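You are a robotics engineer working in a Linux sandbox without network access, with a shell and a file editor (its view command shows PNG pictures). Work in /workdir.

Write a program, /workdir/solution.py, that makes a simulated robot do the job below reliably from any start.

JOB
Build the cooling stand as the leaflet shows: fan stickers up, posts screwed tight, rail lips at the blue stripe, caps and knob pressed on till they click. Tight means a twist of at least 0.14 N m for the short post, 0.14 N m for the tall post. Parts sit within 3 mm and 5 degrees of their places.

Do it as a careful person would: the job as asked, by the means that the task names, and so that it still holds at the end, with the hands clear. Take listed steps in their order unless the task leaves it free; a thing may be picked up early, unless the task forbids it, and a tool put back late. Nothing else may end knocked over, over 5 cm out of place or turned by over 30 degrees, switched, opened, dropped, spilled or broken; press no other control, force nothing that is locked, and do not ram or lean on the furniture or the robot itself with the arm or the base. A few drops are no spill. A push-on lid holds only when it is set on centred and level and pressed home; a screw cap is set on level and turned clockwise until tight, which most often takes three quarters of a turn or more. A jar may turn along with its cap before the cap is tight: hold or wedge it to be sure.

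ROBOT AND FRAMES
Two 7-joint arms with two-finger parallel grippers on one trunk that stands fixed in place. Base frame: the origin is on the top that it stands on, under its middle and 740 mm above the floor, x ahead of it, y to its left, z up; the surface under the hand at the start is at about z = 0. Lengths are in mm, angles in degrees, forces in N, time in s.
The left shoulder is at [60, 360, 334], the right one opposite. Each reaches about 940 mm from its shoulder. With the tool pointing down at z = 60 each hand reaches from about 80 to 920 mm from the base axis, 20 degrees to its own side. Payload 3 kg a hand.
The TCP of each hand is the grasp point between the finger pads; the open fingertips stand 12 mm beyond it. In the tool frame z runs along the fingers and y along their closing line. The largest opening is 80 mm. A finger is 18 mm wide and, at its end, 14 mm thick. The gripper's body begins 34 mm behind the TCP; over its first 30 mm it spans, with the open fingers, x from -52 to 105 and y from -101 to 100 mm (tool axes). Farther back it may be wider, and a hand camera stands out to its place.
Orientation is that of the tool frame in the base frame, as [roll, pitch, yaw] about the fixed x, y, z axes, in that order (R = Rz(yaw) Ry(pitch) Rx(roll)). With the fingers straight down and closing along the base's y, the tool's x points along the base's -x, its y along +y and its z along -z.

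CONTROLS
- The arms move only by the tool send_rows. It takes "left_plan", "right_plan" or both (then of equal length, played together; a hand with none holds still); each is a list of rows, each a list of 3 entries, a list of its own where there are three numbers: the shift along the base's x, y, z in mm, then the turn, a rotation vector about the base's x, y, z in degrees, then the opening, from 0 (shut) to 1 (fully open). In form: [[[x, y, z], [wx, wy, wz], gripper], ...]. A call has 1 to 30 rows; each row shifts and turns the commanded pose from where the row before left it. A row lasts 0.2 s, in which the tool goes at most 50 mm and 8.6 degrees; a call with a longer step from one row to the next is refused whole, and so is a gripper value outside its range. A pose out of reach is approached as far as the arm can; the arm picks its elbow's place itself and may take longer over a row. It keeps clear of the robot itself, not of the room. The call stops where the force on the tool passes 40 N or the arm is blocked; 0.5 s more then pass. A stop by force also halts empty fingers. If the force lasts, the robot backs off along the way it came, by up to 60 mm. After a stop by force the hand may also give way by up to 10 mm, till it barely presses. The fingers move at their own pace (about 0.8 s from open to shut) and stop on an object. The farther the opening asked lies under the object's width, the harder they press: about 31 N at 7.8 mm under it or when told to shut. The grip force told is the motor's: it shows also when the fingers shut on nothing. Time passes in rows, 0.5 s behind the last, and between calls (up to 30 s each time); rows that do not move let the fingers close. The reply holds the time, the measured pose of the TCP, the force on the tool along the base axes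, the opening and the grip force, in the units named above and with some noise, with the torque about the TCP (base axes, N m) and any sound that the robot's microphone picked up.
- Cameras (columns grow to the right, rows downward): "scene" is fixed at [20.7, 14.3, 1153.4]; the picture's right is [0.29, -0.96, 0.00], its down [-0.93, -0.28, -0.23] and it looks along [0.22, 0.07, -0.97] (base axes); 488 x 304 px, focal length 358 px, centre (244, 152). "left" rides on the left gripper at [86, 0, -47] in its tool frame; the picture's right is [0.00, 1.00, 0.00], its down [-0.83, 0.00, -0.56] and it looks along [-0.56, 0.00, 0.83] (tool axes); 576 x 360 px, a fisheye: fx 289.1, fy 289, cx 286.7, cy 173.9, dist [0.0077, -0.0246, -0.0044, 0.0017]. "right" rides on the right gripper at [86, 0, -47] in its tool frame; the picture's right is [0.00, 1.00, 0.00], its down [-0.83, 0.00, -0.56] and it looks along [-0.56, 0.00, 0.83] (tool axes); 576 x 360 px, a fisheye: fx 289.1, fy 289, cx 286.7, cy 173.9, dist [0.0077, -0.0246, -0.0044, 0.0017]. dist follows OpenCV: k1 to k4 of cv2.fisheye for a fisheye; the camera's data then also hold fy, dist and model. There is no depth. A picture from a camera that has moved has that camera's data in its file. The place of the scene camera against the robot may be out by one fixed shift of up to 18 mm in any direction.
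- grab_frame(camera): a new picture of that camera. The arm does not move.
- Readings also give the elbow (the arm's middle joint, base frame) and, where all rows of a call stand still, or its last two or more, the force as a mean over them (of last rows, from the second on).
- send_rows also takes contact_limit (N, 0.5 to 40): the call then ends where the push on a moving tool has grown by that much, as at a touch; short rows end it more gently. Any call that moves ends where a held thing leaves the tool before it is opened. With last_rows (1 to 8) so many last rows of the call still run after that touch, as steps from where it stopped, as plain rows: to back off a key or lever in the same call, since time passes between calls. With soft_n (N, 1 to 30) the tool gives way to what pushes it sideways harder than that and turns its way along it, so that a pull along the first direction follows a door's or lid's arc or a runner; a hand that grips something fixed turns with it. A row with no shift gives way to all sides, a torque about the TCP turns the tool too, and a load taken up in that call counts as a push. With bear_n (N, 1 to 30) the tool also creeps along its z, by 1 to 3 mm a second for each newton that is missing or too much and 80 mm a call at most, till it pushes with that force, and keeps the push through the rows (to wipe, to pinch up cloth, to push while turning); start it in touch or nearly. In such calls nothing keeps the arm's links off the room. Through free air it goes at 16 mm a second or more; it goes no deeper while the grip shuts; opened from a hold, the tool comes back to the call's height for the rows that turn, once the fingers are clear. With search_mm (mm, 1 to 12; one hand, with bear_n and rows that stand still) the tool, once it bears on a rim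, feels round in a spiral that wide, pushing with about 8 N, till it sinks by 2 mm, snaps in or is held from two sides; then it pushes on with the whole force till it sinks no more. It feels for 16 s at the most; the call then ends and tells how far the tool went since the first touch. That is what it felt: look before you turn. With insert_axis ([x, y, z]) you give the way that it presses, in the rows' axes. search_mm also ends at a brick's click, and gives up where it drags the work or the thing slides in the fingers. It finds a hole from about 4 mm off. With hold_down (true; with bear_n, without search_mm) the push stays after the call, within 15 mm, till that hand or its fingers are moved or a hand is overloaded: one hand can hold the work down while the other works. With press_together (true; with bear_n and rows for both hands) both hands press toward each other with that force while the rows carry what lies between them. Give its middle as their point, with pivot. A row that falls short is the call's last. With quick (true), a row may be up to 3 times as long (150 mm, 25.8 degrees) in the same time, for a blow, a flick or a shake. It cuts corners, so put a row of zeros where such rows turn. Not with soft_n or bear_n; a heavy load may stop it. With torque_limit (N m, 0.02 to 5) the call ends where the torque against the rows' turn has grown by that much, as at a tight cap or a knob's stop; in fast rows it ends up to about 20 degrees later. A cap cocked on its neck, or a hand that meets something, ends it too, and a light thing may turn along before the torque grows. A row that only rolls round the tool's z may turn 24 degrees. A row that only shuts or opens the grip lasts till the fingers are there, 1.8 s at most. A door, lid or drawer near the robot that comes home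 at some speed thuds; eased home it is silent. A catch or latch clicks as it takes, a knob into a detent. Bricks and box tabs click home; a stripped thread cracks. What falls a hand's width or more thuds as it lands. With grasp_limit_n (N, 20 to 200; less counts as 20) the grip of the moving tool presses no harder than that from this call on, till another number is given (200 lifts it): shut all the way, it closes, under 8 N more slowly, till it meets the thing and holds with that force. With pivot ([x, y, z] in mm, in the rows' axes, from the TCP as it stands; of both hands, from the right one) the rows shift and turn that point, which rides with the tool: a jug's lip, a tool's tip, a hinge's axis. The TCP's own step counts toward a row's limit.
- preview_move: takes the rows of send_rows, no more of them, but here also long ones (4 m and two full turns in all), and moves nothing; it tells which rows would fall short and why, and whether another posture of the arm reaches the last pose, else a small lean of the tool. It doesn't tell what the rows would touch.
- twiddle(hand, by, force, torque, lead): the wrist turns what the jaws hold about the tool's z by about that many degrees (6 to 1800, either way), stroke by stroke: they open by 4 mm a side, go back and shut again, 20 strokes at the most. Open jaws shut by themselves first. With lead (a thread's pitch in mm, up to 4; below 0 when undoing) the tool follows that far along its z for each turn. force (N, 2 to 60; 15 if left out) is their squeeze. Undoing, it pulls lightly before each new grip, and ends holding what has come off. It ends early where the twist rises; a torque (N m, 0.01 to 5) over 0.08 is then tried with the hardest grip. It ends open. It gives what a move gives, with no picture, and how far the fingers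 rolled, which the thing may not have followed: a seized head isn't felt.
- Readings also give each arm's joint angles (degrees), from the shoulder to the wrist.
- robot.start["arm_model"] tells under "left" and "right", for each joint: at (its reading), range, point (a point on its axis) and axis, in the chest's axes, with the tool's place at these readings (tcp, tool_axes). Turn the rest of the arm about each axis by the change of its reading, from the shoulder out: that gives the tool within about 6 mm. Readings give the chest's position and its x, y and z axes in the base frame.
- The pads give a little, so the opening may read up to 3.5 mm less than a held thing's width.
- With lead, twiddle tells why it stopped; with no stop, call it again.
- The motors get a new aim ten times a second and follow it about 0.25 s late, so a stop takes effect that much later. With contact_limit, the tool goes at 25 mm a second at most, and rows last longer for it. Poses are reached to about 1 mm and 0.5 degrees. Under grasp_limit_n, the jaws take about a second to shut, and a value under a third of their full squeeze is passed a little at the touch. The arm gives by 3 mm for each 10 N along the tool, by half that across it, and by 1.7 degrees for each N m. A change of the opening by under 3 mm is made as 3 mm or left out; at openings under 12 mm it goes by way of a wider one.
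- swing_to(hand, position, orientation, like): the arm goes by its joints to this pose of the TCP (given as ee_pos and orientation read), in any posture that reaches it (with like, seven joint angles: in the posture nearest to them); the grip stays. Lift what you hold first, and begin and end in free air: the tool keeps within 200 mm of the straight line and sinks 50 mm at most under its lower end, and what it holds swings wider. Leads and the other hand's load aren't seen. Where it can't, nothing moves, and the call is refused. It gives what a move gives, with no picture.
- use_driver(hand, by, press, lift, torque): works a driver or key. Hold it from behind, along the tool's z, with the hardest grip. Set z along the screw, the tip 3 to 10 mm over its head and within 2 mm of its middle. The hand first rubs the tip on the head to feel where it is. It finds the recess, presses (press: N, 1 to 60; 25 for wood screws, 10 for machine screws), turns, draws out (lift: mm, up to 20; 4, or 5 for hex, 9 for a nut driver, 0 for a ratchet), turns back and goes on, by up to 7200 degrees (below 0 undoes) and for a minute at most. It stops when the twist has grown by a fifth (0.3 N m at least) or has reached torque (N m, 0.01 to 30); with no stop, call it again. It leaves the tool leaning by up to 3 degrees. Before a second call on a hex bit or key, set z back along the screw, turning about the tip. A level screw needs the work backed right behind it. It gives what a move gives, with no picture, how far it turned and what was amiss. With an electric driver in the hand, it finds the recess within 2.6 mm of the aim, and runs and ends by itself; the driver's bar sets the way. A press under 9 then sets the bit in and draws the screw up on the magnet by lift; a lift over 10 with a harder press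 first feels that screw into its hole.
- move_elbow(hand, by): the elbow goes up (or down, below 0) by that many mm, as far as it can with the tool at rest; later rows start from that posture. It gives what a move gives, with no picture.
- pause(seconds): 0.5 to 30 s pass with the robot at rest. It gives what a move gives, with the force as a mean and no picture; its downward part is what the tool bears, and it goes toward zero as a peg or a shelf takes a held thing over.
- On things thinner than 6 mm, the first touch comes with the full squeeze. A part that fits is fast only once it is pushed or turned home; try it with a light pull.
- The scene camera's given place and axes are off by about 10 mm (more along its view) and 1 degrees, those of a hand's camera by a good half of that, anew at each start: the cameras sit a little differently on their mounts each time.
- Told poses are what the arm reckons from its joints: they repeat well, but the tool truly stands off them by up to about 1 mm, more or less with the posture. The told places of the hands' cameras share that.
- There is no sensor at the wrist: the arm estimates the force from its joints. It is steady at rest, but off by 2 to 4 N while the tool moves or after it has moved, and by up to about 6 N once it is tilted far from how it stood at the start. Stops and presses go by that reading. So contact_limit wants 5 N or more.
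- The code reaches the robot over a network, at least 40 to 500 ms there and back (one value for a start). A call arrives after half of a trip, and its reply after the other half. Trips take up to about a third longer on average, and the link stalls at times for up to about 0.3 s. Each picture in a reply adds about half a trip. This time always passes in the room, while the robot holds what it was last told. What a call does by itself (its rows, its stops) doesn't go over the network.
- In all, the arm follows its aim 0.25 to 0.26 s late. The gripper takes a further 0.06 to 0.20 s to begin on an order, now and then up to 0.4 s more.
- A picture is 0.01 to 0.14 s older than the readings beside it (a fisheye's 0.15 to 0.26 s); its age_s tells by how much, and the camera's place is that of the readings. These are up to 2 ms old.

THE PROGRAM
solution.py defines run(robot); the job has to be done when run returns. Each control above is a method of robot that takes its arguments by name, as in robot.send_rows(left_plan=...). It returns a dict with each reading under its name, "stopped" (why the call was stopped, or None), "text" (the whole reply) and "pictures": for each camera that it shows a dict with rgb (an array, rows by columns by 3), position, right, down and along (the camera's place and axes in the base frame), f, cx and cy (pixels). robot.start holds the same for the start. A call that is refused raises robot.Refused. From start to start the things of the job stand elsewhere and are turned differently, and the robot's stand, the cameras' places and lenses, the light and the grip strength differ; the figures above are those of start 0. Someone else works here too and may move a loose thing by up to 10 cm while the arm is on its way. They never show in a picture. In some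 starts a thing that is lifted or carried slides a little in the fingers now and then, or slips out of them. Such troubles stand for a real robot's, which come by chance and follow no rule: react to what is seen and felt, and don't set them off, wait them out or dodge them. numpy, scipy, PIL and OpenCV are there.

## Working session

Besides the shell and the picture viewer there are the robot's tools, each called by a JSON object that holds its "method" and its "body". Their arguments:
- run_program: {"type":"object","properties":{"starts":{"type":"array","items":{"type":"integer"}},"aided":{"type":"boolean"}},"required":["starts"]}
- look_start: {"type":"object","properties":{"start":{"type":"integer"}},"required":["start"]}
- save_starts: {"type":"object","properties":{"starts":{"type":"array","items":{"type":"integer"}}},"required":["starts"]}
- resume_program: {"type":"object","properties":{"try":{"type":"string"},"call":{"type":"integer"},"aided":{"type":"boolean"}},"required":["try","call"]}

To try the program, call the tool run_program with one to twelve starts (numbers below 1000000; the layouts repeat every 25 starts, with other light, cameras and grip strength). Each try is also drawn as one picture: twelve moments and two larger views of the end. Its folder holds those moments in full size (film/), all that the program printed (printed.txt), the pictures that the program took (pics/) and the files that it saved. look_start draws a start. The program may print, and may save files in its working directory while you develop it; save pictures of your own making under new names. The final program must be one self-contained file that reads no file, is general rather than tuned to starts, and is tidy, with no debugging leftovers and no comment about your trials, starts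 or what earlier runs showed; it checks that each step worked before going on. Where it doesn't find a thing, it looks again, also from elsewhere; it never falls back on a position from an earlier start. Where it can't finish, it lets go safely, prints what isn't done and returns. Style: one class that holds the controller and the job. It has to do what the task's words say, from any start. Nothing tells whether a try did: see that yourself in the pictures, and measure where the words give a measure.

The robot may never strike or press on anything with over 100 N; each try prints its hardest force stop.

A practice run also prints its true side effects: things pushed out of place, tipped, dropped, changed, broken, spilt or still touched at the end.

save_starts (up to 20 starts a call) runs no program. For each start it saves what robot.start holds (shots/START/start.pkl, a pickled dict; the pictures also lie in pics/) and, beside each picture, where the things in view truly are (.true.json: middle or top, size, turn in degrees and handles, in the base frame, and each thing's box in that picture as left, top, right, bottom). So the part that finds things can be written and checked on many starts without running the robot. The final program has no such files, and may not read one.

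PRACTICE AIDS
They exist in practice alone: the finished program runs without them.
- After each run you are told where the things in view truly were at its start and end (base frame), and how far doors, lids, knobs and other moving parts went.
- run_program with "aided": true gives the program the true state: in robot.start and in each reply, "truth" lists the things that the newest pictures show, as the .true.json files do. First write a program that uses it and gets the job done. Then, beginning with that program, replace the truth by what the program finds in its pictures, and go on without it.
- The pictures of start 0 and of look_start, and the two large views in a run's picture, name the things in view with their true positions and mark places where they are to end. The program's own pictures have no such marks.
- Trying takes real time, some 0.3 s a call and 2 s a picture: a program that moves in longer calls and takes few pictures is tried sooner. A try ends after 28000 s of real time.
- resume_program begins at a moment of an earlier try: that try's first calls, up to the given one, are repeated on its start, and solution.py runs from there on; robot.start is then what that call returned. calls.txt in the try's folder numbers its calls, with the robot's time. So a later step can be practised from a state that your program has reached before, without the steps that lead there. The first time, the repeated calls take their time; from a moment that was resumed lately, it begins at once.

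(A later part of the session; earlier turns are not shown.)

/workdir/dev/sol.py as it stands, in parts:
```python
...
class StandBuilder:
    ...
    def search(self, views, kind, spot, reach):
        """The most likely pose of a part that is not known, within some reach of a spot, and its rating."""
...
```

{"method": "run_program", "body": {"starts": [25,26,29,30,31,34,37]}}

```text
start 25: the program ran to its end; ended at 2482 s after 1255 calls; force stops 0; side effects: none; picture: runs/032_start25/film.png
truly, at the start (base frame, mm): cooler plate middle [222.0, 151.0, 27.0], turned -176.0 degrees; small fan middle [241.0, 335.0, 8.0], turned 141.0 degrees; fan guard middle [361.0, 360.0, 16.0], turned -89.0 degrees; small fan middle [281.0, 421.0, 8.0], turned 124.0 degrees; fan guard middle [362.0, 445.0, 16.0], turned -95.0 degrees; small fan middle [359.0, 669.0, 8.0], turned -126.0 degrees; fan guard middle [360.0, 532.0, 16.0], turned -82.0 degrees; lipped rail middle [449.0, 407.0, 14.0], turned -83.0 degrees; plain rail middle [481.0, -146.0, 7.0], turned -96.0 degrees; pin cap middle [170.0, -34.0, 7.0], turned 117.0 degrees; pin cap middle [235.0, -114.0, 7.0], turned 127.0 degrees; pin cap middle [192.0, -67.0, 7.0], turned -108.0 degrees; short post middle [400.0, -71.0, 13.0], turned -160.0 degrees; short post middle [294.0, -68.0, 13.0], turned 64.0 degrees; tall post middle [393.0, -242.0, 13.0], turned -56.0 degrees; tall post middle [340.0, -363.0, 13.0], turned -84.0 degrees
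truly, at the end (base frame, mm): cooler plate middle [222.0, 144.0, 27.0], turned -177.0 degrees; small fan middle [298.0, 149.0, 32.0], turned 93.0 degrees; fan guard middle [298.0, 149.0, 43.0], turned -87.0 degrees; small fan middle [222.0, 145.0, 32.0], turned 93.0 degrees; fan guard middle [222.0, 145.0, 43.0], turned -87.0 degrees; small fan middle [147.0, 140.0, 32.0], turned -87.0 degrees; fan guard middle [147.0, 140.0, 43.0], turned -87.0 degrees; lipped rail middle [219.0, 216.0, 80.0], turned -177.0 degrees; plain rail middle [226.0, 73.0, 97.0], turned 3.0 degrees; pin cap middle [316.0, 170.0, 54.0], turned 106.0 degrees; pin cap middle [241.0, 166.0, 54.0], turned 159.0 degrees; pin cap middle [203.0, 123.0, 54.0], turned 6.0 degrees; pin cap middle [278.0, 128.0, 54.0], turned -105.0 degrees; pin cap middle [166.0, 161.0, 54.0], turned 4.0 degrees; pin cap middle [129.0, 119.0, 54.0], turned -107.0 degrees; short post middle [346.0, 223.0, 50.0], turned -40.0 degrees
The stand is built.

start 26: the program ran to its end; ended at 2219 s after 1188 calls; force stops 1, the hardest at 40 N; side effects: none; picture: runs/032_start26/film.png
truly, at the start (base frame, mm): cooler plate middle [256.0, 40.0, 27.0], turned 173.0 degrees; small fan middle [158.0, 265.0, 8.0], turned 60.0 degrees; fan guard middle [360.0, 270.0, 16.0], turned -90.0 degrees; small fan middle [278.0, 383.0, 8.0], turned -47.0 degrees; fan guard middle [359.0, 368.0, 16.0], turned -88.0 degrees; fan guard middle [360.0, 440.0, 16.0], turned -90.0 degrees; lipped rail middle [528.0, 346.0, 14.0], turned -112.0 degrees; plain rail middle [440.0, -275.0, 7.0], turned -90.0 degrees; pin cap middle [290.0, -216.0, 7.0], turned -32.0 degrees; pin cap middle [325.0, -433.0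, 7.0], turned 15.0 degrees; short post middle [354.0, -201.0, 13.0], turned -90.0 degrees; short post middle [291.0, -150.0, 26.0], turned -76.0 degrees; tall post middle [357.0, -330.0, 13.0], turned 177.0 degrees; tall post middle [225.0, -411.0, 13.0], turned -11.0 degrees; speed knob middle [365.0, -113.0, 8.0], turned -103.0 degrees; leaflet middle [582.0, -36.0, 133.0], turned -91.0 degrees
truly, at the end (base frame, mm): cooler plate middle [252.0, 42.0, 27.0], turned 173.0 degrees; small fan middle [178.0, 51.0, 32.0], turned 173.0 degrees; fan guard middle [326.0, 33.0, 43.0], turned -97.0 degrees; small fan middle [327.0, 33.0, 32.0], turned -97.0 degrees; fan guard middle [252.0, 43.0, 43.0], turned -97.0 degrees; small fan middle [253.0, 43.0, 32.0], turned 84.0 degrees; fan guard middle [178.0, 51.0, 43.0], turned 173.0 degrees; lipped rail middle [260.0, 113.0, 80.0], turned 173.0 degrees; plain rail middle [244.0, -29.0, 97.0], turned -6.0 degrees; pin cap middle [275.0, 60.0, 54.0], turned -107.0 degrees; pin cap middle [349.0, 51.0, 54.0], turned -10.0 degrees; pin cap middle [230.0, 25.0, 54.0], turned 10.0 degrees; pin cap middle [305.0, 16.0, 54.0], turned 116.0 degrees; pin cap middle [156.0, 34.0, 54.0], turned -88.0 degrees; pin cap middle [200.0, 69.0, 54.0], turned -37.0 degrees; short post middle [134.0, 129.0, 50.0], turned 0.0 degrees
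The stand is built.

start 29: the program ran to its end; ended at 2718 s after 1457 calls; force stops 0; side effects: none; picture: runs/032_start29/film.png
truly, at the start (base frame, mm): cooler plate middle [257.0, 155.0, 27.0], turned -89.0 degrees; small fan middle [268.0, 359.0, 8.0], turned 4.0 degrees; fan guard middle [357.0, 362.0, 16.0], turned -91.0 degrees; small fan middle [144.0, 513.0, 8.0], turned -159.0 degrees; fan guard middle [363.0, 467.0, 16.0], turned -84.0 degrees; small fan middle [201.0, 607.0, 8.0], turned 107.0 degrees; fan guard middle [360.0, 540.0, 16.0], turned -90.0 degrees; lipped rail middle [468.0, 415.0, 14.0], turned -84.0 degrees; plain rail middle [469.0, -168.0, 7.0], turned -97.0 degrees; pin cap middle [402.0, -78.0, 7.0], turned 108.0 degrees; short post middle [395.0, -145.0, 13.0], turned -14.0 degrees; short post middle [316.0, -184.0, 13.0], turned 133.0 degrees; tall post middle [398.0, -246.0, 13.0], turned 110.0 degrees; tall post middle [385.0, -393.0, 13.0], turned 98.0 degrees; speed knob middle [313.0, -63.0, 8.0], turned -126.0 degrees; leaflet middle [632.0, 198.0, 133.0], turned -88.0 degrees
truly, at the end (base frame, mm): cooler plate middle [251.0, 145.0, 27.0], turned -91.0 degrees; small fan middle [253.0, 220.0, 32.0], turned -1.0 degrees; fan guard middle [253.0, 220.0, 43.0], turned -91.0 degrees; small fan middle [252.0, 145.0, 32.0], turned 179.0 degrees; fan guard middle [252.0, 145.0, 43.0], turned -91.0 degrees; small fan middle [251.0, 70.0, 32.0], turned 89.0 degrees; fan guard middle [251.0, 70.0, 43.0], turned 179.0 degrees; lipped rail middle [180.0, 147.0, 80.0], turned -91.0 degrees; plain rail middle [324.0, 145.0, 97.0], turned -91.0 degrees; pin cap middle [270.0, 50.0, 54.0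], turned -82.0 degrees; pin cap middle [233.0, 240.0, 54.0], turned 102.0 degrees; pin cap middle [272.0, 200.0, 54.0], turned 150.0 degrees; pin cap middle [271.0, 125.0, 54.0], turned -147.0 degrees; pin cap middle [232.0, 165.0, 54.0], turned -93.0 degrees; pin cap middle [230.0, 90.0, 54.0], turned 84.0 degrees; short post middle [181.0, 274.0, 50.0], turned -90.0 degrees
The stand is built.

start 30: the program ran to its end; ended at 2253 s after 1187 calls; force stops 1, the hardest at 40 N; side effects: none; picture: runs/032_start30/film.png
truly, at the start (base frame, mm): cooler plate middle [289.0, 66.0, 27.0], turned -172.0 degrees; small fan middle [223.0, 234.0, 8.0], turned -168.0 degrees; fan guard middle [356.0, 254.0, 16.0], turned -95.0 degrees; small fan middle [218.0, 383.0, 8.0], turned -32.0 degrees; fan guard middle [363.0, 374.0, 16.0], turned -91.0 degrees; fan guard middle [360.0, 439.0, 16.0], turned -90.0 degrees; lipped rail middle [432.0, 354.0, 14.0], turned -94.0 degrees; plain rail middle [475.0, -344.0, 7.0], turned -89.0 degrees; pin cap middle [238.0, -144.0, 7.0], turned 166.0 degrees; pin cap middle [264.0, -195.0, 7.0], turned -160.0 degrees; pin cap middle [307.0, -253.0, 7.0], turned -150.0 degrees; pin cap middle [252.0, -366.0, 7.0], turned -45.0 degrees; short post middle [420.0, -133.0, 13.0], turned 138.0 degrees; short post middle [378.0, -203.0, 13.0], turned -87.0 degrees; tall post middle [307.0, -343.0, 38.0], turned -124.0 degrees; tall post middle [410.0, -314.0, 13.0], turned -75.0 degrees
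truly, at the end (base frame, mm): cooler plate middle [294.0, 67.0, 27.0], turned -171.0 degrees; small fan middle [368.0, 78.0, 32.0], turned -171.0 degrees; fan guard middle [369.0, 78.0, 43.0], turned -81.0 degrees; small fan middle [294.0, 67.0, 32.0], turned 99.0 degrees; fan guard middle [295.0, 66.0, 43.0], turned -81.0 degrees; small fan middle [220.0, 55.0, 32.0], turned -81.0 degrees; fan guard middle [221.0, 55.0, 43.0], turned 99.0 degrees; lipped rail middle [284.0, 137.0, 80.0], turned -171.0 degrees; plain rail middle [305.0, -5.0, 97.0], turned 9.0 degrees; pin cap middle [385.0, 101.0, 54.0], turned -156.0 degrees; pin cap middle [352.0, 55.0, 54.0], turned -54.0 degrees; pin cap middle [311.0, 89.0, 54.0], turned -136.0 degrees; pin cap middle [278.0, 44.0, 54.0], turned -141.0 degrees; pin cap middle [204.0, 32.0, 54.0], turned -86.0 degrees; pin cap middle [237.0, 78.0, 54.0], turned -6.0 degrees; short post middle [410.0, 157.0, 50.0], turned -158.0 degrees
The stand is built.

start 31: the program ran to its end; ended at 2784 s after 1261 calls; force stops 1, the hardest at 40 N; side effects: none; picture: runs/032_start31/film.png
truly, at the start (base frame, mm): cooler plate middle [278.0, 45.0, 27.0], turned -91.0 degrees; small fan middle [177.0, 258.0, 8.0], turned 102.0 degrees; fan guard middle [367.0, 264.0, 16.0], turned -89.0 degrees; small fan middle [184.0, 339.0, 8.0], turned -2.0 degrees; fan guard middle [358.0, 357.0, 16.0], turned -96.0 degrees; small fan middle [293.0, 514.0, 8.0], turned 153.0 degrees; fan guard middle [360.0, 440.0, 16.0], turned -90.0 degrees; lipped rail middle [501.0, 373.0, 14.0], turned 123.0 degrees; plain rail middle [486.0, -261.0, 7.0], turned -91.0 degrees; pin cap middle [337.0, -239.0, 7.0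], turned -27.0 degrees; pin cap middle [344.0, -153.0, 7.0], turned -63.0 degrees; short post middle [444.0, -207.0, 13.0], turned -91.0 degrees; short post middle [413.0, -267.0, 13.0], turned 173.0 degrees; tall post middle [357.0, -347.0, 13.0], turned 146.0 degrees; tall post middle [276.0, -465.0, 13.0], turned -142.0 degrees; speed knob middle [451.0, -37.0, 8.0], turned -101.0 degrees
truly, at the end (base frame, mm): cooler plate middle [279.0, 47.0, 27.0], turned -91.0 degrees; small fan middle [279.0, 47.0, 32.0], turned 88.0 degrees; fan guard middle [281.0, 123.0, 43.0], turned -91.0 degrees; small fan middle [277.0, -27.0, 32.0], turned 89.0 degrees; fan guard middle [280.0, 48.0, 43.0], turned -91.0 degrees; small fan middle [280.0, 122.0, 32.0], turned 179.0 degrees; fan guard middle [278.0, -27.0, 43.0], turned 179.0 degrees; lipped rail middle [207.0, 49.0, 80.0], turned -91.0 degrees; plain rail middle [351.0, 46.0, 97.0], turned -91.0 degrees; pin cap middle [261.0, 143.0, 54.0], turned -146.0 degrees; pin cap middle [298.0, 27.0, 54.0], turned -13.0 degrees; pin cap middle [259.0, 68.0, 54.0], turned 65.0 degrees; pin cap middle [300.0, 102.0, 54.0], turned -34.0 degrees; pin cap middle [258.0, -7.0, 54.0], turned -108.0 degrees; pin cap middle [297.0, -48.0, 54.0], turned -146.0 degrees; short post middle [210.0, 177.0, 50.0], turned -98.0 degrees
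The stand is built.

start 34: the program ran to its end; ended at 1918 s after 1093 calls; force stops 0; side effects: none; picture: runs/032_start34/film.png
truly, at the start (base frame, mm): cooler plate middle [272.0, 38.0, 27.0], turned 7.0 degrees; small fan middle [218.0, 193.0, 8.0], turned -86.0 degrees; fan guard middle [360.0, 270.0, 16.0], turned -90.0 degrees; small fan middle [283.0, 276.0, 8.0], turned -125.0 degrees; fan guard middle [361.0, 367.0, 16.0], turned -91.0 degrees; small fan middle [286.0, 417.0, 8.0], turned 68.0 degrees; fan guard middle [360.0, 440.0, 16.0], turned -90.0 degrees; lipped rail middle [422.0, 381.0, 14.0], turned -93.0 degrees; plain rail middle [556.0, -230.0, 7.0], turned -170.0 degrees; pin cap middle [343.0, -130.0, 7.0], turned -3.0 degrees; pin cap middle [379.0, -180.0, 7.0], turned 107.0 degrees; pin cap middle [307.0, -223.0, 7.0], turned 88.0 degrees; pin cap middle [304.0, -297.0, 7.0], turned 2.0 degrees; pin cap middle [267.0, -258.0, 7.0], turned 89.0 degrees; short post middle [231.0, -112.0, 26.0], turned -108.0 degrees; short post middle [362.0, -254.0, 13.0], turned -123.0 degrees
truly, at the end (base frame, mm): cooler plate middle [271.0, 39.0, 27.0], turned 8.0 degrees; small fan middle [197.0, 28.0, 32.0], turned -82.0 degrees; fan guard middle [197.0, 29.0, 43.0], turned -83.0 degrees; small fan middle [271.0, 39.0, 32.0], turned -173.0 degrees; fan guard middle [271.0, 39.0, 43.0], turned -83.0 degrees; small fan middle [346.0, 48.0, 32.0], turned -173.0 degrees; fan guard middle [345.0, 48.0, 43.0], turned -172.0 degrees; lipped rail middle [280.0, -32.0, 80.0], turned 8.0 degrees; plain rail middle [261.0, 109.0, 97.0], turned -173.0 degrees; pin cap middle [179.0, 6.0, 54.0], turned -11.0 degrees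; pin cap middle [214.0, 51.0, 54.0], turned 160.0 degrees; pin cap middle [254.0, 16.0, 54.0], turned 95.0 degrees; pin cap middle [362.0, 71.0, 54.0], turned 88.0 degrees; pin cap middle [328.0, 26.0, 54.0], turned 25.0 degrees; pin cap middle [288.0, 61.0, 54.0], turned 112.0 degrees; short post middle [153.0, -49.0, 50.0], turned -113.0 degrees
The stand is built.

start 37: the program ran to its end; ended at 2928 s after 1648 calls; force stops 2, the hardest at 44 N; side effects: none; picture: runs/032_start37/film.png
truly, at the start (base frame, mm): cooler plate middle [209.0, 157.0, 27.0], turned -179.0 degrees; small fan middle [215.0, 335.0, 8.0], turned -73.0 degrees; fan guard middle [359.0, 362.0, 16.0], turned -88.0 degrees; fan guard middle [365.0, 440.0, 16.0], turned -87.0 degrees; small fan middle [292.0, 638.0, 8.0], turned -153.0 degrees; fan guard middle [362.0, 539.0, 16.0], turned -92.0 degrees; lipped rail middle [537.0, 548.0, 14.0], turned -97.0 degrees; plain rail middle [515.0, -155.0, 7.0], turned 3.0 degrees; pin cap middle [312.0, -177.0, 7.0], turned 20.0 degrees; pin cap middle [324.0, -262.0, 7.0], turned -149.0 degrees; short post middle [281.0, -49.0, 13.0], turned 81.0 degrees; short post middle [378.0, -84.0, 13.0], turned 86.0 degrees; tall post middle [174.0, -214.0, 13.0], turned 142.0 degrees; tall post middle [380.0, -258.0, 13.0], turned -54.0 degrees; speed knob middle [411.0, 127.0, 8.0], turned 105.0 degrees; leaflet middle [622.0, 160.0, 133.0], turned -88.0 degrees
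truly, at the end (base frame, mm): cooler plate middle [209.0, 154.0, 27.0], turned -178.0 degrees; small fan middle [209.0, 154.0, 32.0], turned -178.0 degrees; fan guard middle [284.0, 157.0, 43.0], turned -88.0 degrees; small fan middle [134.0, 152.0, 32.0], turned -88.0 degrees; fan guard middle [209.0, 154.0, 43.0], turned -88.0 degrees; small fan middle [284.0, 157.0, 32.0], turned -88.0 degrees; fan guard middle [134.0, 151.0, 43.0], turned -88.0 degrees; lipped rail middle [206.0, 225.0, 80.0], turned -178.0 degrees; plain rail middle [211.0, 83.0, 97.0], turned 2.0 degrees; pin cap middle [304.0, 177.0, 54.0], turned 155.0 degrees; pin cap middle [115.0, 131.0, 54.0], turned 44.0 degrees; pin cap middle [265.0, 136.0, 54.0], turned -15.0 degrees; pin cap middle [229.0, 175.0, 54.0], turned 150.0 degrees; pin cap middle [190.0, 134.0, 54.0], turned -83.0 degrees; pin cap middle [154.0, 172.0, 54.0], turned 137.0 degrees; short post middle [335.0, 230.0, 50.0], turned 36.0 degrees
The stand is built.
```

```bash
cd /workdir; cat > dev/chk.py <<'E'
import sys,re,glob
for r in sorted(glob.glob(f'/workdir/runs/{sys.argv[1]}_*')):
    L=open(r+'/debug.log').read().split('\n'); out=[]; tw=[]; cur=[]
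    for i,l in enumerate(L):
        if l.startswith('TROUBLE'): out.append(l[8:80])
        if 'leant' in l: out.append('LEANT '+l[:8])
        if re.search(r'stopped \(\w+ hand\): (?!.*(touch|torque|twist|grown))',l): out.append('STOP '+l[:20]+l[l.find('stopped ('):][:70])
        if l.startswith(' stroke'): cur.append(float(l.split()[-1]))
        if l.startswith(' fit check_seat') and len(cur)>2: tw.append((len(cur),cur[-3:]))
        if l.startswith(' fit check_seat'): cur=[]
    print('==',r[-11:],'snaps',sum('snap' in l.partition('heard')[2] for l in L),tw,L[-2][4:40]); print('   '+'\n   '.join(out))
E
python dev/chk.py 032
```

```text
== 032_start25 snaps 7 [(15, [0.27, 0.17, 0.28]), (33, [0.23, 0.22, 0.3]), (16, [0.27, 0.22, 0.23]), (16, [0.42, 0.23, 0.22])] 2482.3 3157s real 247s cpu 1255 call
   STOP   #957 swing_to handstopped (right hand): the held thing left the tool; the commanded pose
   #957 v82 the tall post slipped out of the right hand
== 032_start26 snaps 7 [(15, [0.32, 0.22, 0.24]), (14, [0.22, 0.2, 0.22]), (14, [0.43, 0.22, 0.41]), (14, [0.45, 0.22, 0.24])] 2219.1 2976s real 280s cpu 1188 call
   #441 v60 the cap is no longer where it was
== 032_start29 snaps 7 [(51, [0.35, 0.36, 0.25]), (17, [0.2, 0.37, 0.31]), (17, [0.23, 0.22, 0.18]), (15, [0.43, 0.27, 0.24])] 2718.0 3982s real 329s cpu 1457 call
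   #545 v67 there is no room to turn the short post
   STOP   #943 swing_to handstopped (left hand): the held thing left the tool; the commanded pose 
   #943 v82 the tall post slipped out of the left hand
== 032_start30 snaps 7 [(14, [0.2, 0.27, 0.19]), (15, [0.4, 0.39, 0.21]), (14, [0.37, 0.22, 0.23]), (14, [0.23, 0.46, 0.18])] 2252.5 3219s real 282s cpu 1187 call
   #953 v107 the tall post is no longer where it was
== 032_start31 snaps 7 [(14, [0.24, 0.26, 0.17]), (15, [0.31, 0.43, 0.2]), (15, [0.38, 0.24, 0.23]), (15, [0.26, 0.21, 0.19])] 2784.1 3670s real 288s cpu 1261 call
   
== 032_start34 snaps 7 [(16, [0.16, 0.29, 0.24]), (14, [0.37, 0.24, 0.2]), (15, [0.16, 0.32, 0.36]), (15, [0.21, 0.24, 0.37])] 1917.6 2625s real 225s cpu 1093 call
   #417 v55 the knob is no longer where it was
== 032_start37 snaps 7 [(16, [0.18, 0.38, 0.24]), (102, [0.34, 0.19, 0.32]), (16, [0.25, 0.24, 0.34]), (17, [0.23, 0.24, 0.21])] 2927.6 3875s real 271s cpu 1648 call
   #63 v14 the fan could not be reached round
```

```bash
cd /workdir && for r in 26 30 31 37; do echo == $r; grep -o "stopped (.*" runs/032_start$r/debug.log | sed 's/[0-9.]\+/N/g; s/left hand/H/; s/right hand/H/' | cut -c1-130 | sort | uniq -c; done; cat dev/lg.py
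```

```text
== 26
== 30
== 31
== 37
import sys,re
run,a,b=sys.argv[1],int(sys.argv[2]),int(sys.argv[3]); n=0
for l in open(f'/workdir/runs/{run}/debug.log'):
    m=re.match(r'  #(\d+) ',l)
    if m: n=int(m[1])
    if a<=n<=b:
        if 'grab_frame' in l or l.startswith(' view') or ('preview' in l and 'fall short' not in l): continue
        l=l.rstrip().replace('send_rows ','').replace(', ',',').replace('left_p=','L').replace('right_=','R').replace('[0.0,0.0,0.0]','0').replace('the force on the tool changed by as much as was asked; the commanded pose now lies on the row\'s line,as far along as the tool got','CONTACT').replace('; the commanded pose is now the measured one','').replace('-0.0','0').replace('.0,',',').replace('.0]',']')
        if len(sys.argv)<5: l=re.sub(r' q\[[^\]]*\]','',l); l=re.sub(r'(-> t\S+ \[[^\]]*\]) \[[^\]]*\]',r'\1',l); l=re.sub(r'positi=.*like=','',l)
        print(l.strip()[:330])
```

```bash
cd /workdir && for r in 26 30 31 37; do echo == $r; grep "stopped" runs/032_start$r/debug.log | grep -v "as much as was asked\|torque" | sed 's/\(#[0-9]*\).*stopped/\1 stopped/' | cut -c1-200; done; python dev/lg.py 032_start37 56 66
```

```text
== 26
  #392 stopped in row 3 (right hand): the force on the tool passed its limit at 40 N (the readings are from after the stop); the commanded pose is now the measured one
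== 30
  #1150 stopped in row 11 (left hand): the force on the tool passed its limit at 40 N (the readings are from after the stop); the commanded pose is now the measured one
== 31
  #91 stopped in row 1 (left hand): the force on the tool passed its limit at 40 N (the readings are from after the stop); the commanded pose is now the measured one
== 37
  #62 stopped in row 14 (left hand): the force on the tool passed its limit at 40 N (the readings are from after the stop); the commanded pose is now the measured one
  #539 stopped in row 2 (right hand): the force on the tool passed its limit at 44 N (the readings are from after the stop); the commanded pose is now the measured one
#56 swing_to hand=left [-83,-2,-2,136,0,46,-56] -> t144.3 [104.1,850.6,238.4] F[1,-1.7,0.3] T06 w60.1 g0.0
#57 swing_to hand=left [-50,6,0,162,0,12,-113] -> t146.6 [292.3,637.9,73.7] F[1.1,-0.4,-0.4] T0.08 w60.1 g0.1
#59 L(1,0,0,0.75) -> t147.8 [292.1,638.2,74.3] F[1.1,-0.2,-0.1] T0.02 w60.1 g0.1
fit close_in fan v14 x[ 0.2  0.2  0.   0.   0.  -0.2] d[0.1 0.1 0. ] share 0.94 n244 fill 0.85
#61 L(2,[0,0.3,0],[0,-0.1,0],0.75) -> t149.4 [292,638.2,74.3] F[1.1,-0.3,-0.1] T0.01 w60.1 g0.1
#62 L(16,[0.1,0.3,-57],[0,-0.1,0],0.75) contac=10 -> t153.0 [291.7,638.4,27.2] F[0.3,-1.5,-0.1] T0.04 w60.1 g0.1 stopped in row 14 (left hand): the force on the tool passed its limit at 40 N (the readings are from after the stop)
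#63 L(4,[0.4,0.1,-9.9],[-0.2,0.4,0],0.75) contac=10 -> t154.2 [292.1,638.6,27.2] F[0,-1.3,0.3] T01 w59.8 g0.1 stopped in row 2 (left hand): CONTACT
TROUBLE #63 v14 the fan could not be reached round
#64 L(5,[-0.2,-0.1,46.5],0,0.75) -> t156.1 [291.2,638.2,73.9] F[0.5,-0.1,0.4] T-0.15 w60.1 g0.0
#65 L(1,0,0,1.0) -> t157.4 [291.3,638.2,73.8] F[0.4,-0.1,0.4] T-0.15 w80.0 g0.1
#66 swing_to hand=left [-38,17,-6,131,-7,65,-10] -> t160.8 [331.1,661,107.6] F[-1.3,-2,-1.4] T04 w80.0 g0.1
```

```bash
cd /workdir && grep SEEK runs/032_start37/debug.log | head -2 | cut -c1-200; python dev/lg.py 032_start26 390 394; python dev/lg.py 032_start30 1147 1152;  python dev/lg.py 032_start31 89 92; python dev/lg.py 032_start37 537 541
```

```text
SEEK 1 #80 v15-19 12s fan [292. 639.   8.] (40, 270) (3.3, [353.0, 647.0, 7.0]) [('fan', [353, 648, 7], 'up')]
SEEK 2 #149 v25-29 15s fan [440. 240.   8.] (40, 270) (3.2, [440.0, 239.0, 8.0]) [('fan', [440, 239, 8], 'up')]
#390 R(2,[-0.4,0.7,-0.6],[0.2,0.2,-0.2],0.0) -> t660.6 [204,65.4,71] F[-1.8,0,0.3] T0.25 w11.0 g28.0
#391 R(10,[-0.1,0.1,-10.7],[-0.2,0,0.3],0.0) contac=10 -> t663.3 [203.6,65.6,62.3] F[-1.8,-2.4,5.4] T0.13 w11.0 g28.1
#392 R(8,0,0,0.0) bear_n=24 insert=[0,0,-1] -> t664.4 [203.3,65.3,61.4] F[-1.1,-1,-0.6] T0.2 w11.0 g27.9 heard: snap | stopped in row 3 (right hand): the force on the tool passed its limit at 40 N (the readings are from after the stop)
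#393 R(1,0,0,0.28) -> t665.5 [203.4,65.3,61.3] F[-0.7,-0.2,-1.1] T0.17 w22.1 g0.0
#394 R(4,[0.1,0,36.7],0,0.28) -> t666.9 [203,65.1,98] F[-1,-0.7,0.5] T0.0 w22.1 g0.0
MOVE #394 set_down cap at [ 144. -267.    7.] l4 (-32,-32) [197. -85.   0.]
#1147 L(8,[-0.4,-0.4,-27.6],[0.1,-0.1,0.2],0.0) contac=10 -> t2195.7 [282.9,137.7,92.7] F[1,1.6,-0.5] T0.15 w23.5 g24.3
#1148 L(2,[0.5,0.2,-0.6],[0,0.3,0.2],0.0) -> t2196.8 [282.9,137.8,92.5] F[1,1.8,-1] T0.1 w23.5 g24.1
#1149 L(2,[0.5,0.1,-0.4],[0.1,-0.2,-0.3],0.0) -> t2197.9 [283.8,137.8,92] F[1,1.8,-2] T0.2 w23.5 g24.0
#1150 L(11,[-0.4,0.1,-11.9],[-0.4,0.1,0.2],0.0) contac=10 -> t2201.1 [284,137.4,80.6] F[-0.6,0.9,-1.7] T0.01 w23.6 g24.2 stopped in row 11 (left hand): the force on the tool passed its limit at 40 N (the readings are from after the stop)
#1151 L(2,[-0.6,0.5,-0.5],[0.1,-0.2,-0.3],0.0) contac=10 -> t2202.2 [284.2,137,80.3] F[-5.9,1.7,16.8] T-0.11 w23.6 g24.5 stopped in row 2 (left hand): CONTACT
#1152 L(1,0,0,0.43) -> t2203.3 [284.2,137,80.1] F[1.3,0.2,-1.3] T0.08 w34.6 g0.0
#89 L(27,[-0.2,-0.2,-32.7],[0.1,0.1,-0.2],0.0) contac=10 -> t222.6 [279.1,120.1,39.2] F[0.7,-1.5,0.7] T0.08 w49.0 g43.8 stopped in row 27 (left hand): CONTACT
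#90 L(2,[-0.2,-0.1,-1.3],[0.1,0.1,-0.2],0.0) contac=10 -> t224.0 [279.2,119.9,39.2] F[0.9,-1.3,2.3] T0.1 w49.0 g43.5
#91 L(1,0,0,0.75) -> t225.3 [279.2,120.1,39.2] F[-0.2,-1.1,0.5] T0.0 w52.5 g0.1 stopped in row 1 (left hand): the force on the tool passed its limit at 40 N (the readings are from after the stop)
#92 L(5,[0,-0.3,58.8],0,0.75) -> t227.3 [279.5,119.7,97.7] F[0.8,-0.3,-1.2] T-0.12 w60.2 g0.0
#537 R(3,[0.4,-0.1,-2.3],[0.2,-0.2,0],0.0) contac=10 -> t1000.9 [113.2,134,61.4] F[1.7,-3.4,7.1] T01 w11.3 g26.0
#538 R(8,0,0,0.0) bear_n=24 insert=[0,0,-1] -> t1003.3 [113.5,134.1,59.4] F[2,-7.5,23.6] T0.08 w11.3 g25.6
#539 R(8,0,0,0.0) bear_n=30 insert=[0,0,-1] -> t1004.3 [113.5,134,59.7] F[0.3,1,1.7] T0.07 w11.3 g26.0 stopped in row 2 (right hand): the force on the tool passed its limit at 44 N (the readings are from after the stop)
#540 R(1,0,0,0.28) -> t1005.5 [113.5,134,59.6] F[-0.4,0.4,1.1] T0.06 w22.3 g0.1
#541 R(4,[0.2,-0.3,38.3],0,0.28) -> t1007.0 [113.6,133.7,97.6] F[-0.4,0.6,0.5] T0.15 w22.3 g0.0
```

```bash
cd /workdir && python dev/lg.py 032_start37 542 566 | cut -c1-200; grep -n "stroke" runs/032_start37/debug.log | awk '{print $3}' | uniq -c | tr '\n' ' '; grep -n "stroke" runs/032_start29/debug.log | awk '{print $3}' | uniq -c | tr '\n' ' '
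```

```text
#542 R(1,0,0,0.28) -> t1008.0 [113.6,133.7,97.5] F[-0.5,0.5,0.4] T0.15 w22.3 g0.0
fit find_seat plate v71 x[-0.1  0.2  0.   0.  -0.   0. ] d[0.2 0.1 0.2] share 0.99 n338 fill 1.00
fit check_seat cap v71 x[-0.4 -0.1  0.9 -0.   0.   0. ] d[0.6 0.4 0.8] share 0.96 n78 fill 1.00
#544 R(1,0,0,0.0) -> t1010.3 [113.6,133.7,97.5] F[-0.5,0.6,0.5] T0.15 w0.0 g18.9
#545 swing_to hand=right [23,23,59,136,-34,36,-103] -> t1011.8 [114.2,133.9,132.1] F[1.4,0.8,0] T0.15 w0.0 g19.2
#547 R(1,0,0,0.0) -> t1013.0 [114.1,134.1,132.1] F[1.3,0.6,0.2] T0.15 w0.0 g18.9
fit find_seat plate v72 x[-0.  -0.1 -0.  -0.  -0.  -0. ] d[0.2 0.1 0.2] share 0.96 n386 fill 1.00
#549 R(13,[-0.2,0,-46.1],[-0.1,-0.1,-0.3],0.0) contac=10 -> t1016.8 [114,134.4,86.7] F[1.6,0.6,3] T0.24 w0.0 g18.9
#550 R(14,[-0.1,-0.3,-16.7],[0.1,-0.1,0.2],0.0) contac=10 -> t1020.4 [114.4,134.6,74] F[0.7,1.2,1.1] T0.08 w0.0 g18.7 stopped in row 14 (right hand): CONTACT
#551 R(5,[-0.5,-0.5,-4],[0.1,-0.1,0.2],0.0) contac=10 -> t1022.1 [114.3,134.8,74] F[1.4,0.2,2.4] T0.09 w0.0 g19.0 stopped in row 5 (right hand): CONTACT
#552 R(8,0,0,0.0) bear_n=24 insert=[0,0,-1] -> t1024.5 [114,135.3,72.7] F[1.3,-7.3,22.4] T0.04 w0.0 g18.9 heard: snap
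#553 R(5,[-0.1,0.1,59.4],0,0.0) -> t1026.3 [114.1,134.6,124] F[2,0,-0.8] T0.06 w0.0 g18.9
MOVE #553 seat_part knob at [410. 127.   8.] r7 (0,0)
#554 R(1,0,0,0.37) -> t1028.6 [114.1,134.6,123.9] F[2,0.1,-0.8] T0.06 w30.0 g0.0
#555 swing_to hand=right [47,28,8,116,-6,36,-62] -> t1031.1 [409.9,127,109] F[0.8,0.5,0.2] T0.08 w30.0 g0.1
#556 swing_to hand=right [48,32,6,116,-6,33,-62] -> t1032.2 [409.7,127.1,74.5] F[0.1,-0.5,3.2] T09 w30.0 g0.0
#558 R(1,0,0,0.37) -> t1033.4 [409.8,126.9,74.6] F[0.3,-0.6,3.2] T09 w30.0 g0.1
fit close_in knob v73 x[ 0.7 -0.3  0.   0.   0.   0. ] d[0.2 0.2 0. ] share 0.95 n82 fill 0.95
#560 R(2,[1,0,0],[-0.1,0.1,0],0.37) -> t1035.0 [410.8,127.5,74.5] F[1.1,-0.5,1.8] T-0.11 w30.0 g0.1
#561 R(16,[0,-0.6,-57.2],[-0.1,0.1,0],0.37) contac=10 -> t1039.0 [410.6,127.4,17.5] F[-0.4,0.4,2.8] T0.21 w30.0 g0.1
#562 R(4,[0.2,-0.5,-3.2],[0.1,-0.4,-0.1],0.37) contac=10 -> t1040.6 [411.4,126.7,13.9] F[1.4,0.3,0.5] T07 w30.0 g0.0
#563 R(1,0,0,0.0) -> t1041.8 [411.4,126.8,14] F[1.4,0.3,0.6] T06 w18.9 g25.8
#564 R(6,[0,0,60.5],0,0.0) -> t1043.7 [411.4,126.4,74.3] F[0.4,0.7,-0.2] T06 w18.9 g26.1
#565 swing_to hand=right [37,18,32,130,-17,35,-54] -> t1045.7 [245.9,139.9,135.9] F[1,-0.3,0.5] T0.1 w18.9 g25.7
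#566 swing_to hand=right [30,33,55,131,-47,38,-31] -> t1047.3 [80.8,153.8,98.1] F[1.5,0.3,1.4] T0.05 w18.9 g26.0
      1 60      16 120     103 15       1 60      16 120       1 60      17 120       1 0      51 30       1 60      17 120       1 60      17 120       1 60      15 120 
```

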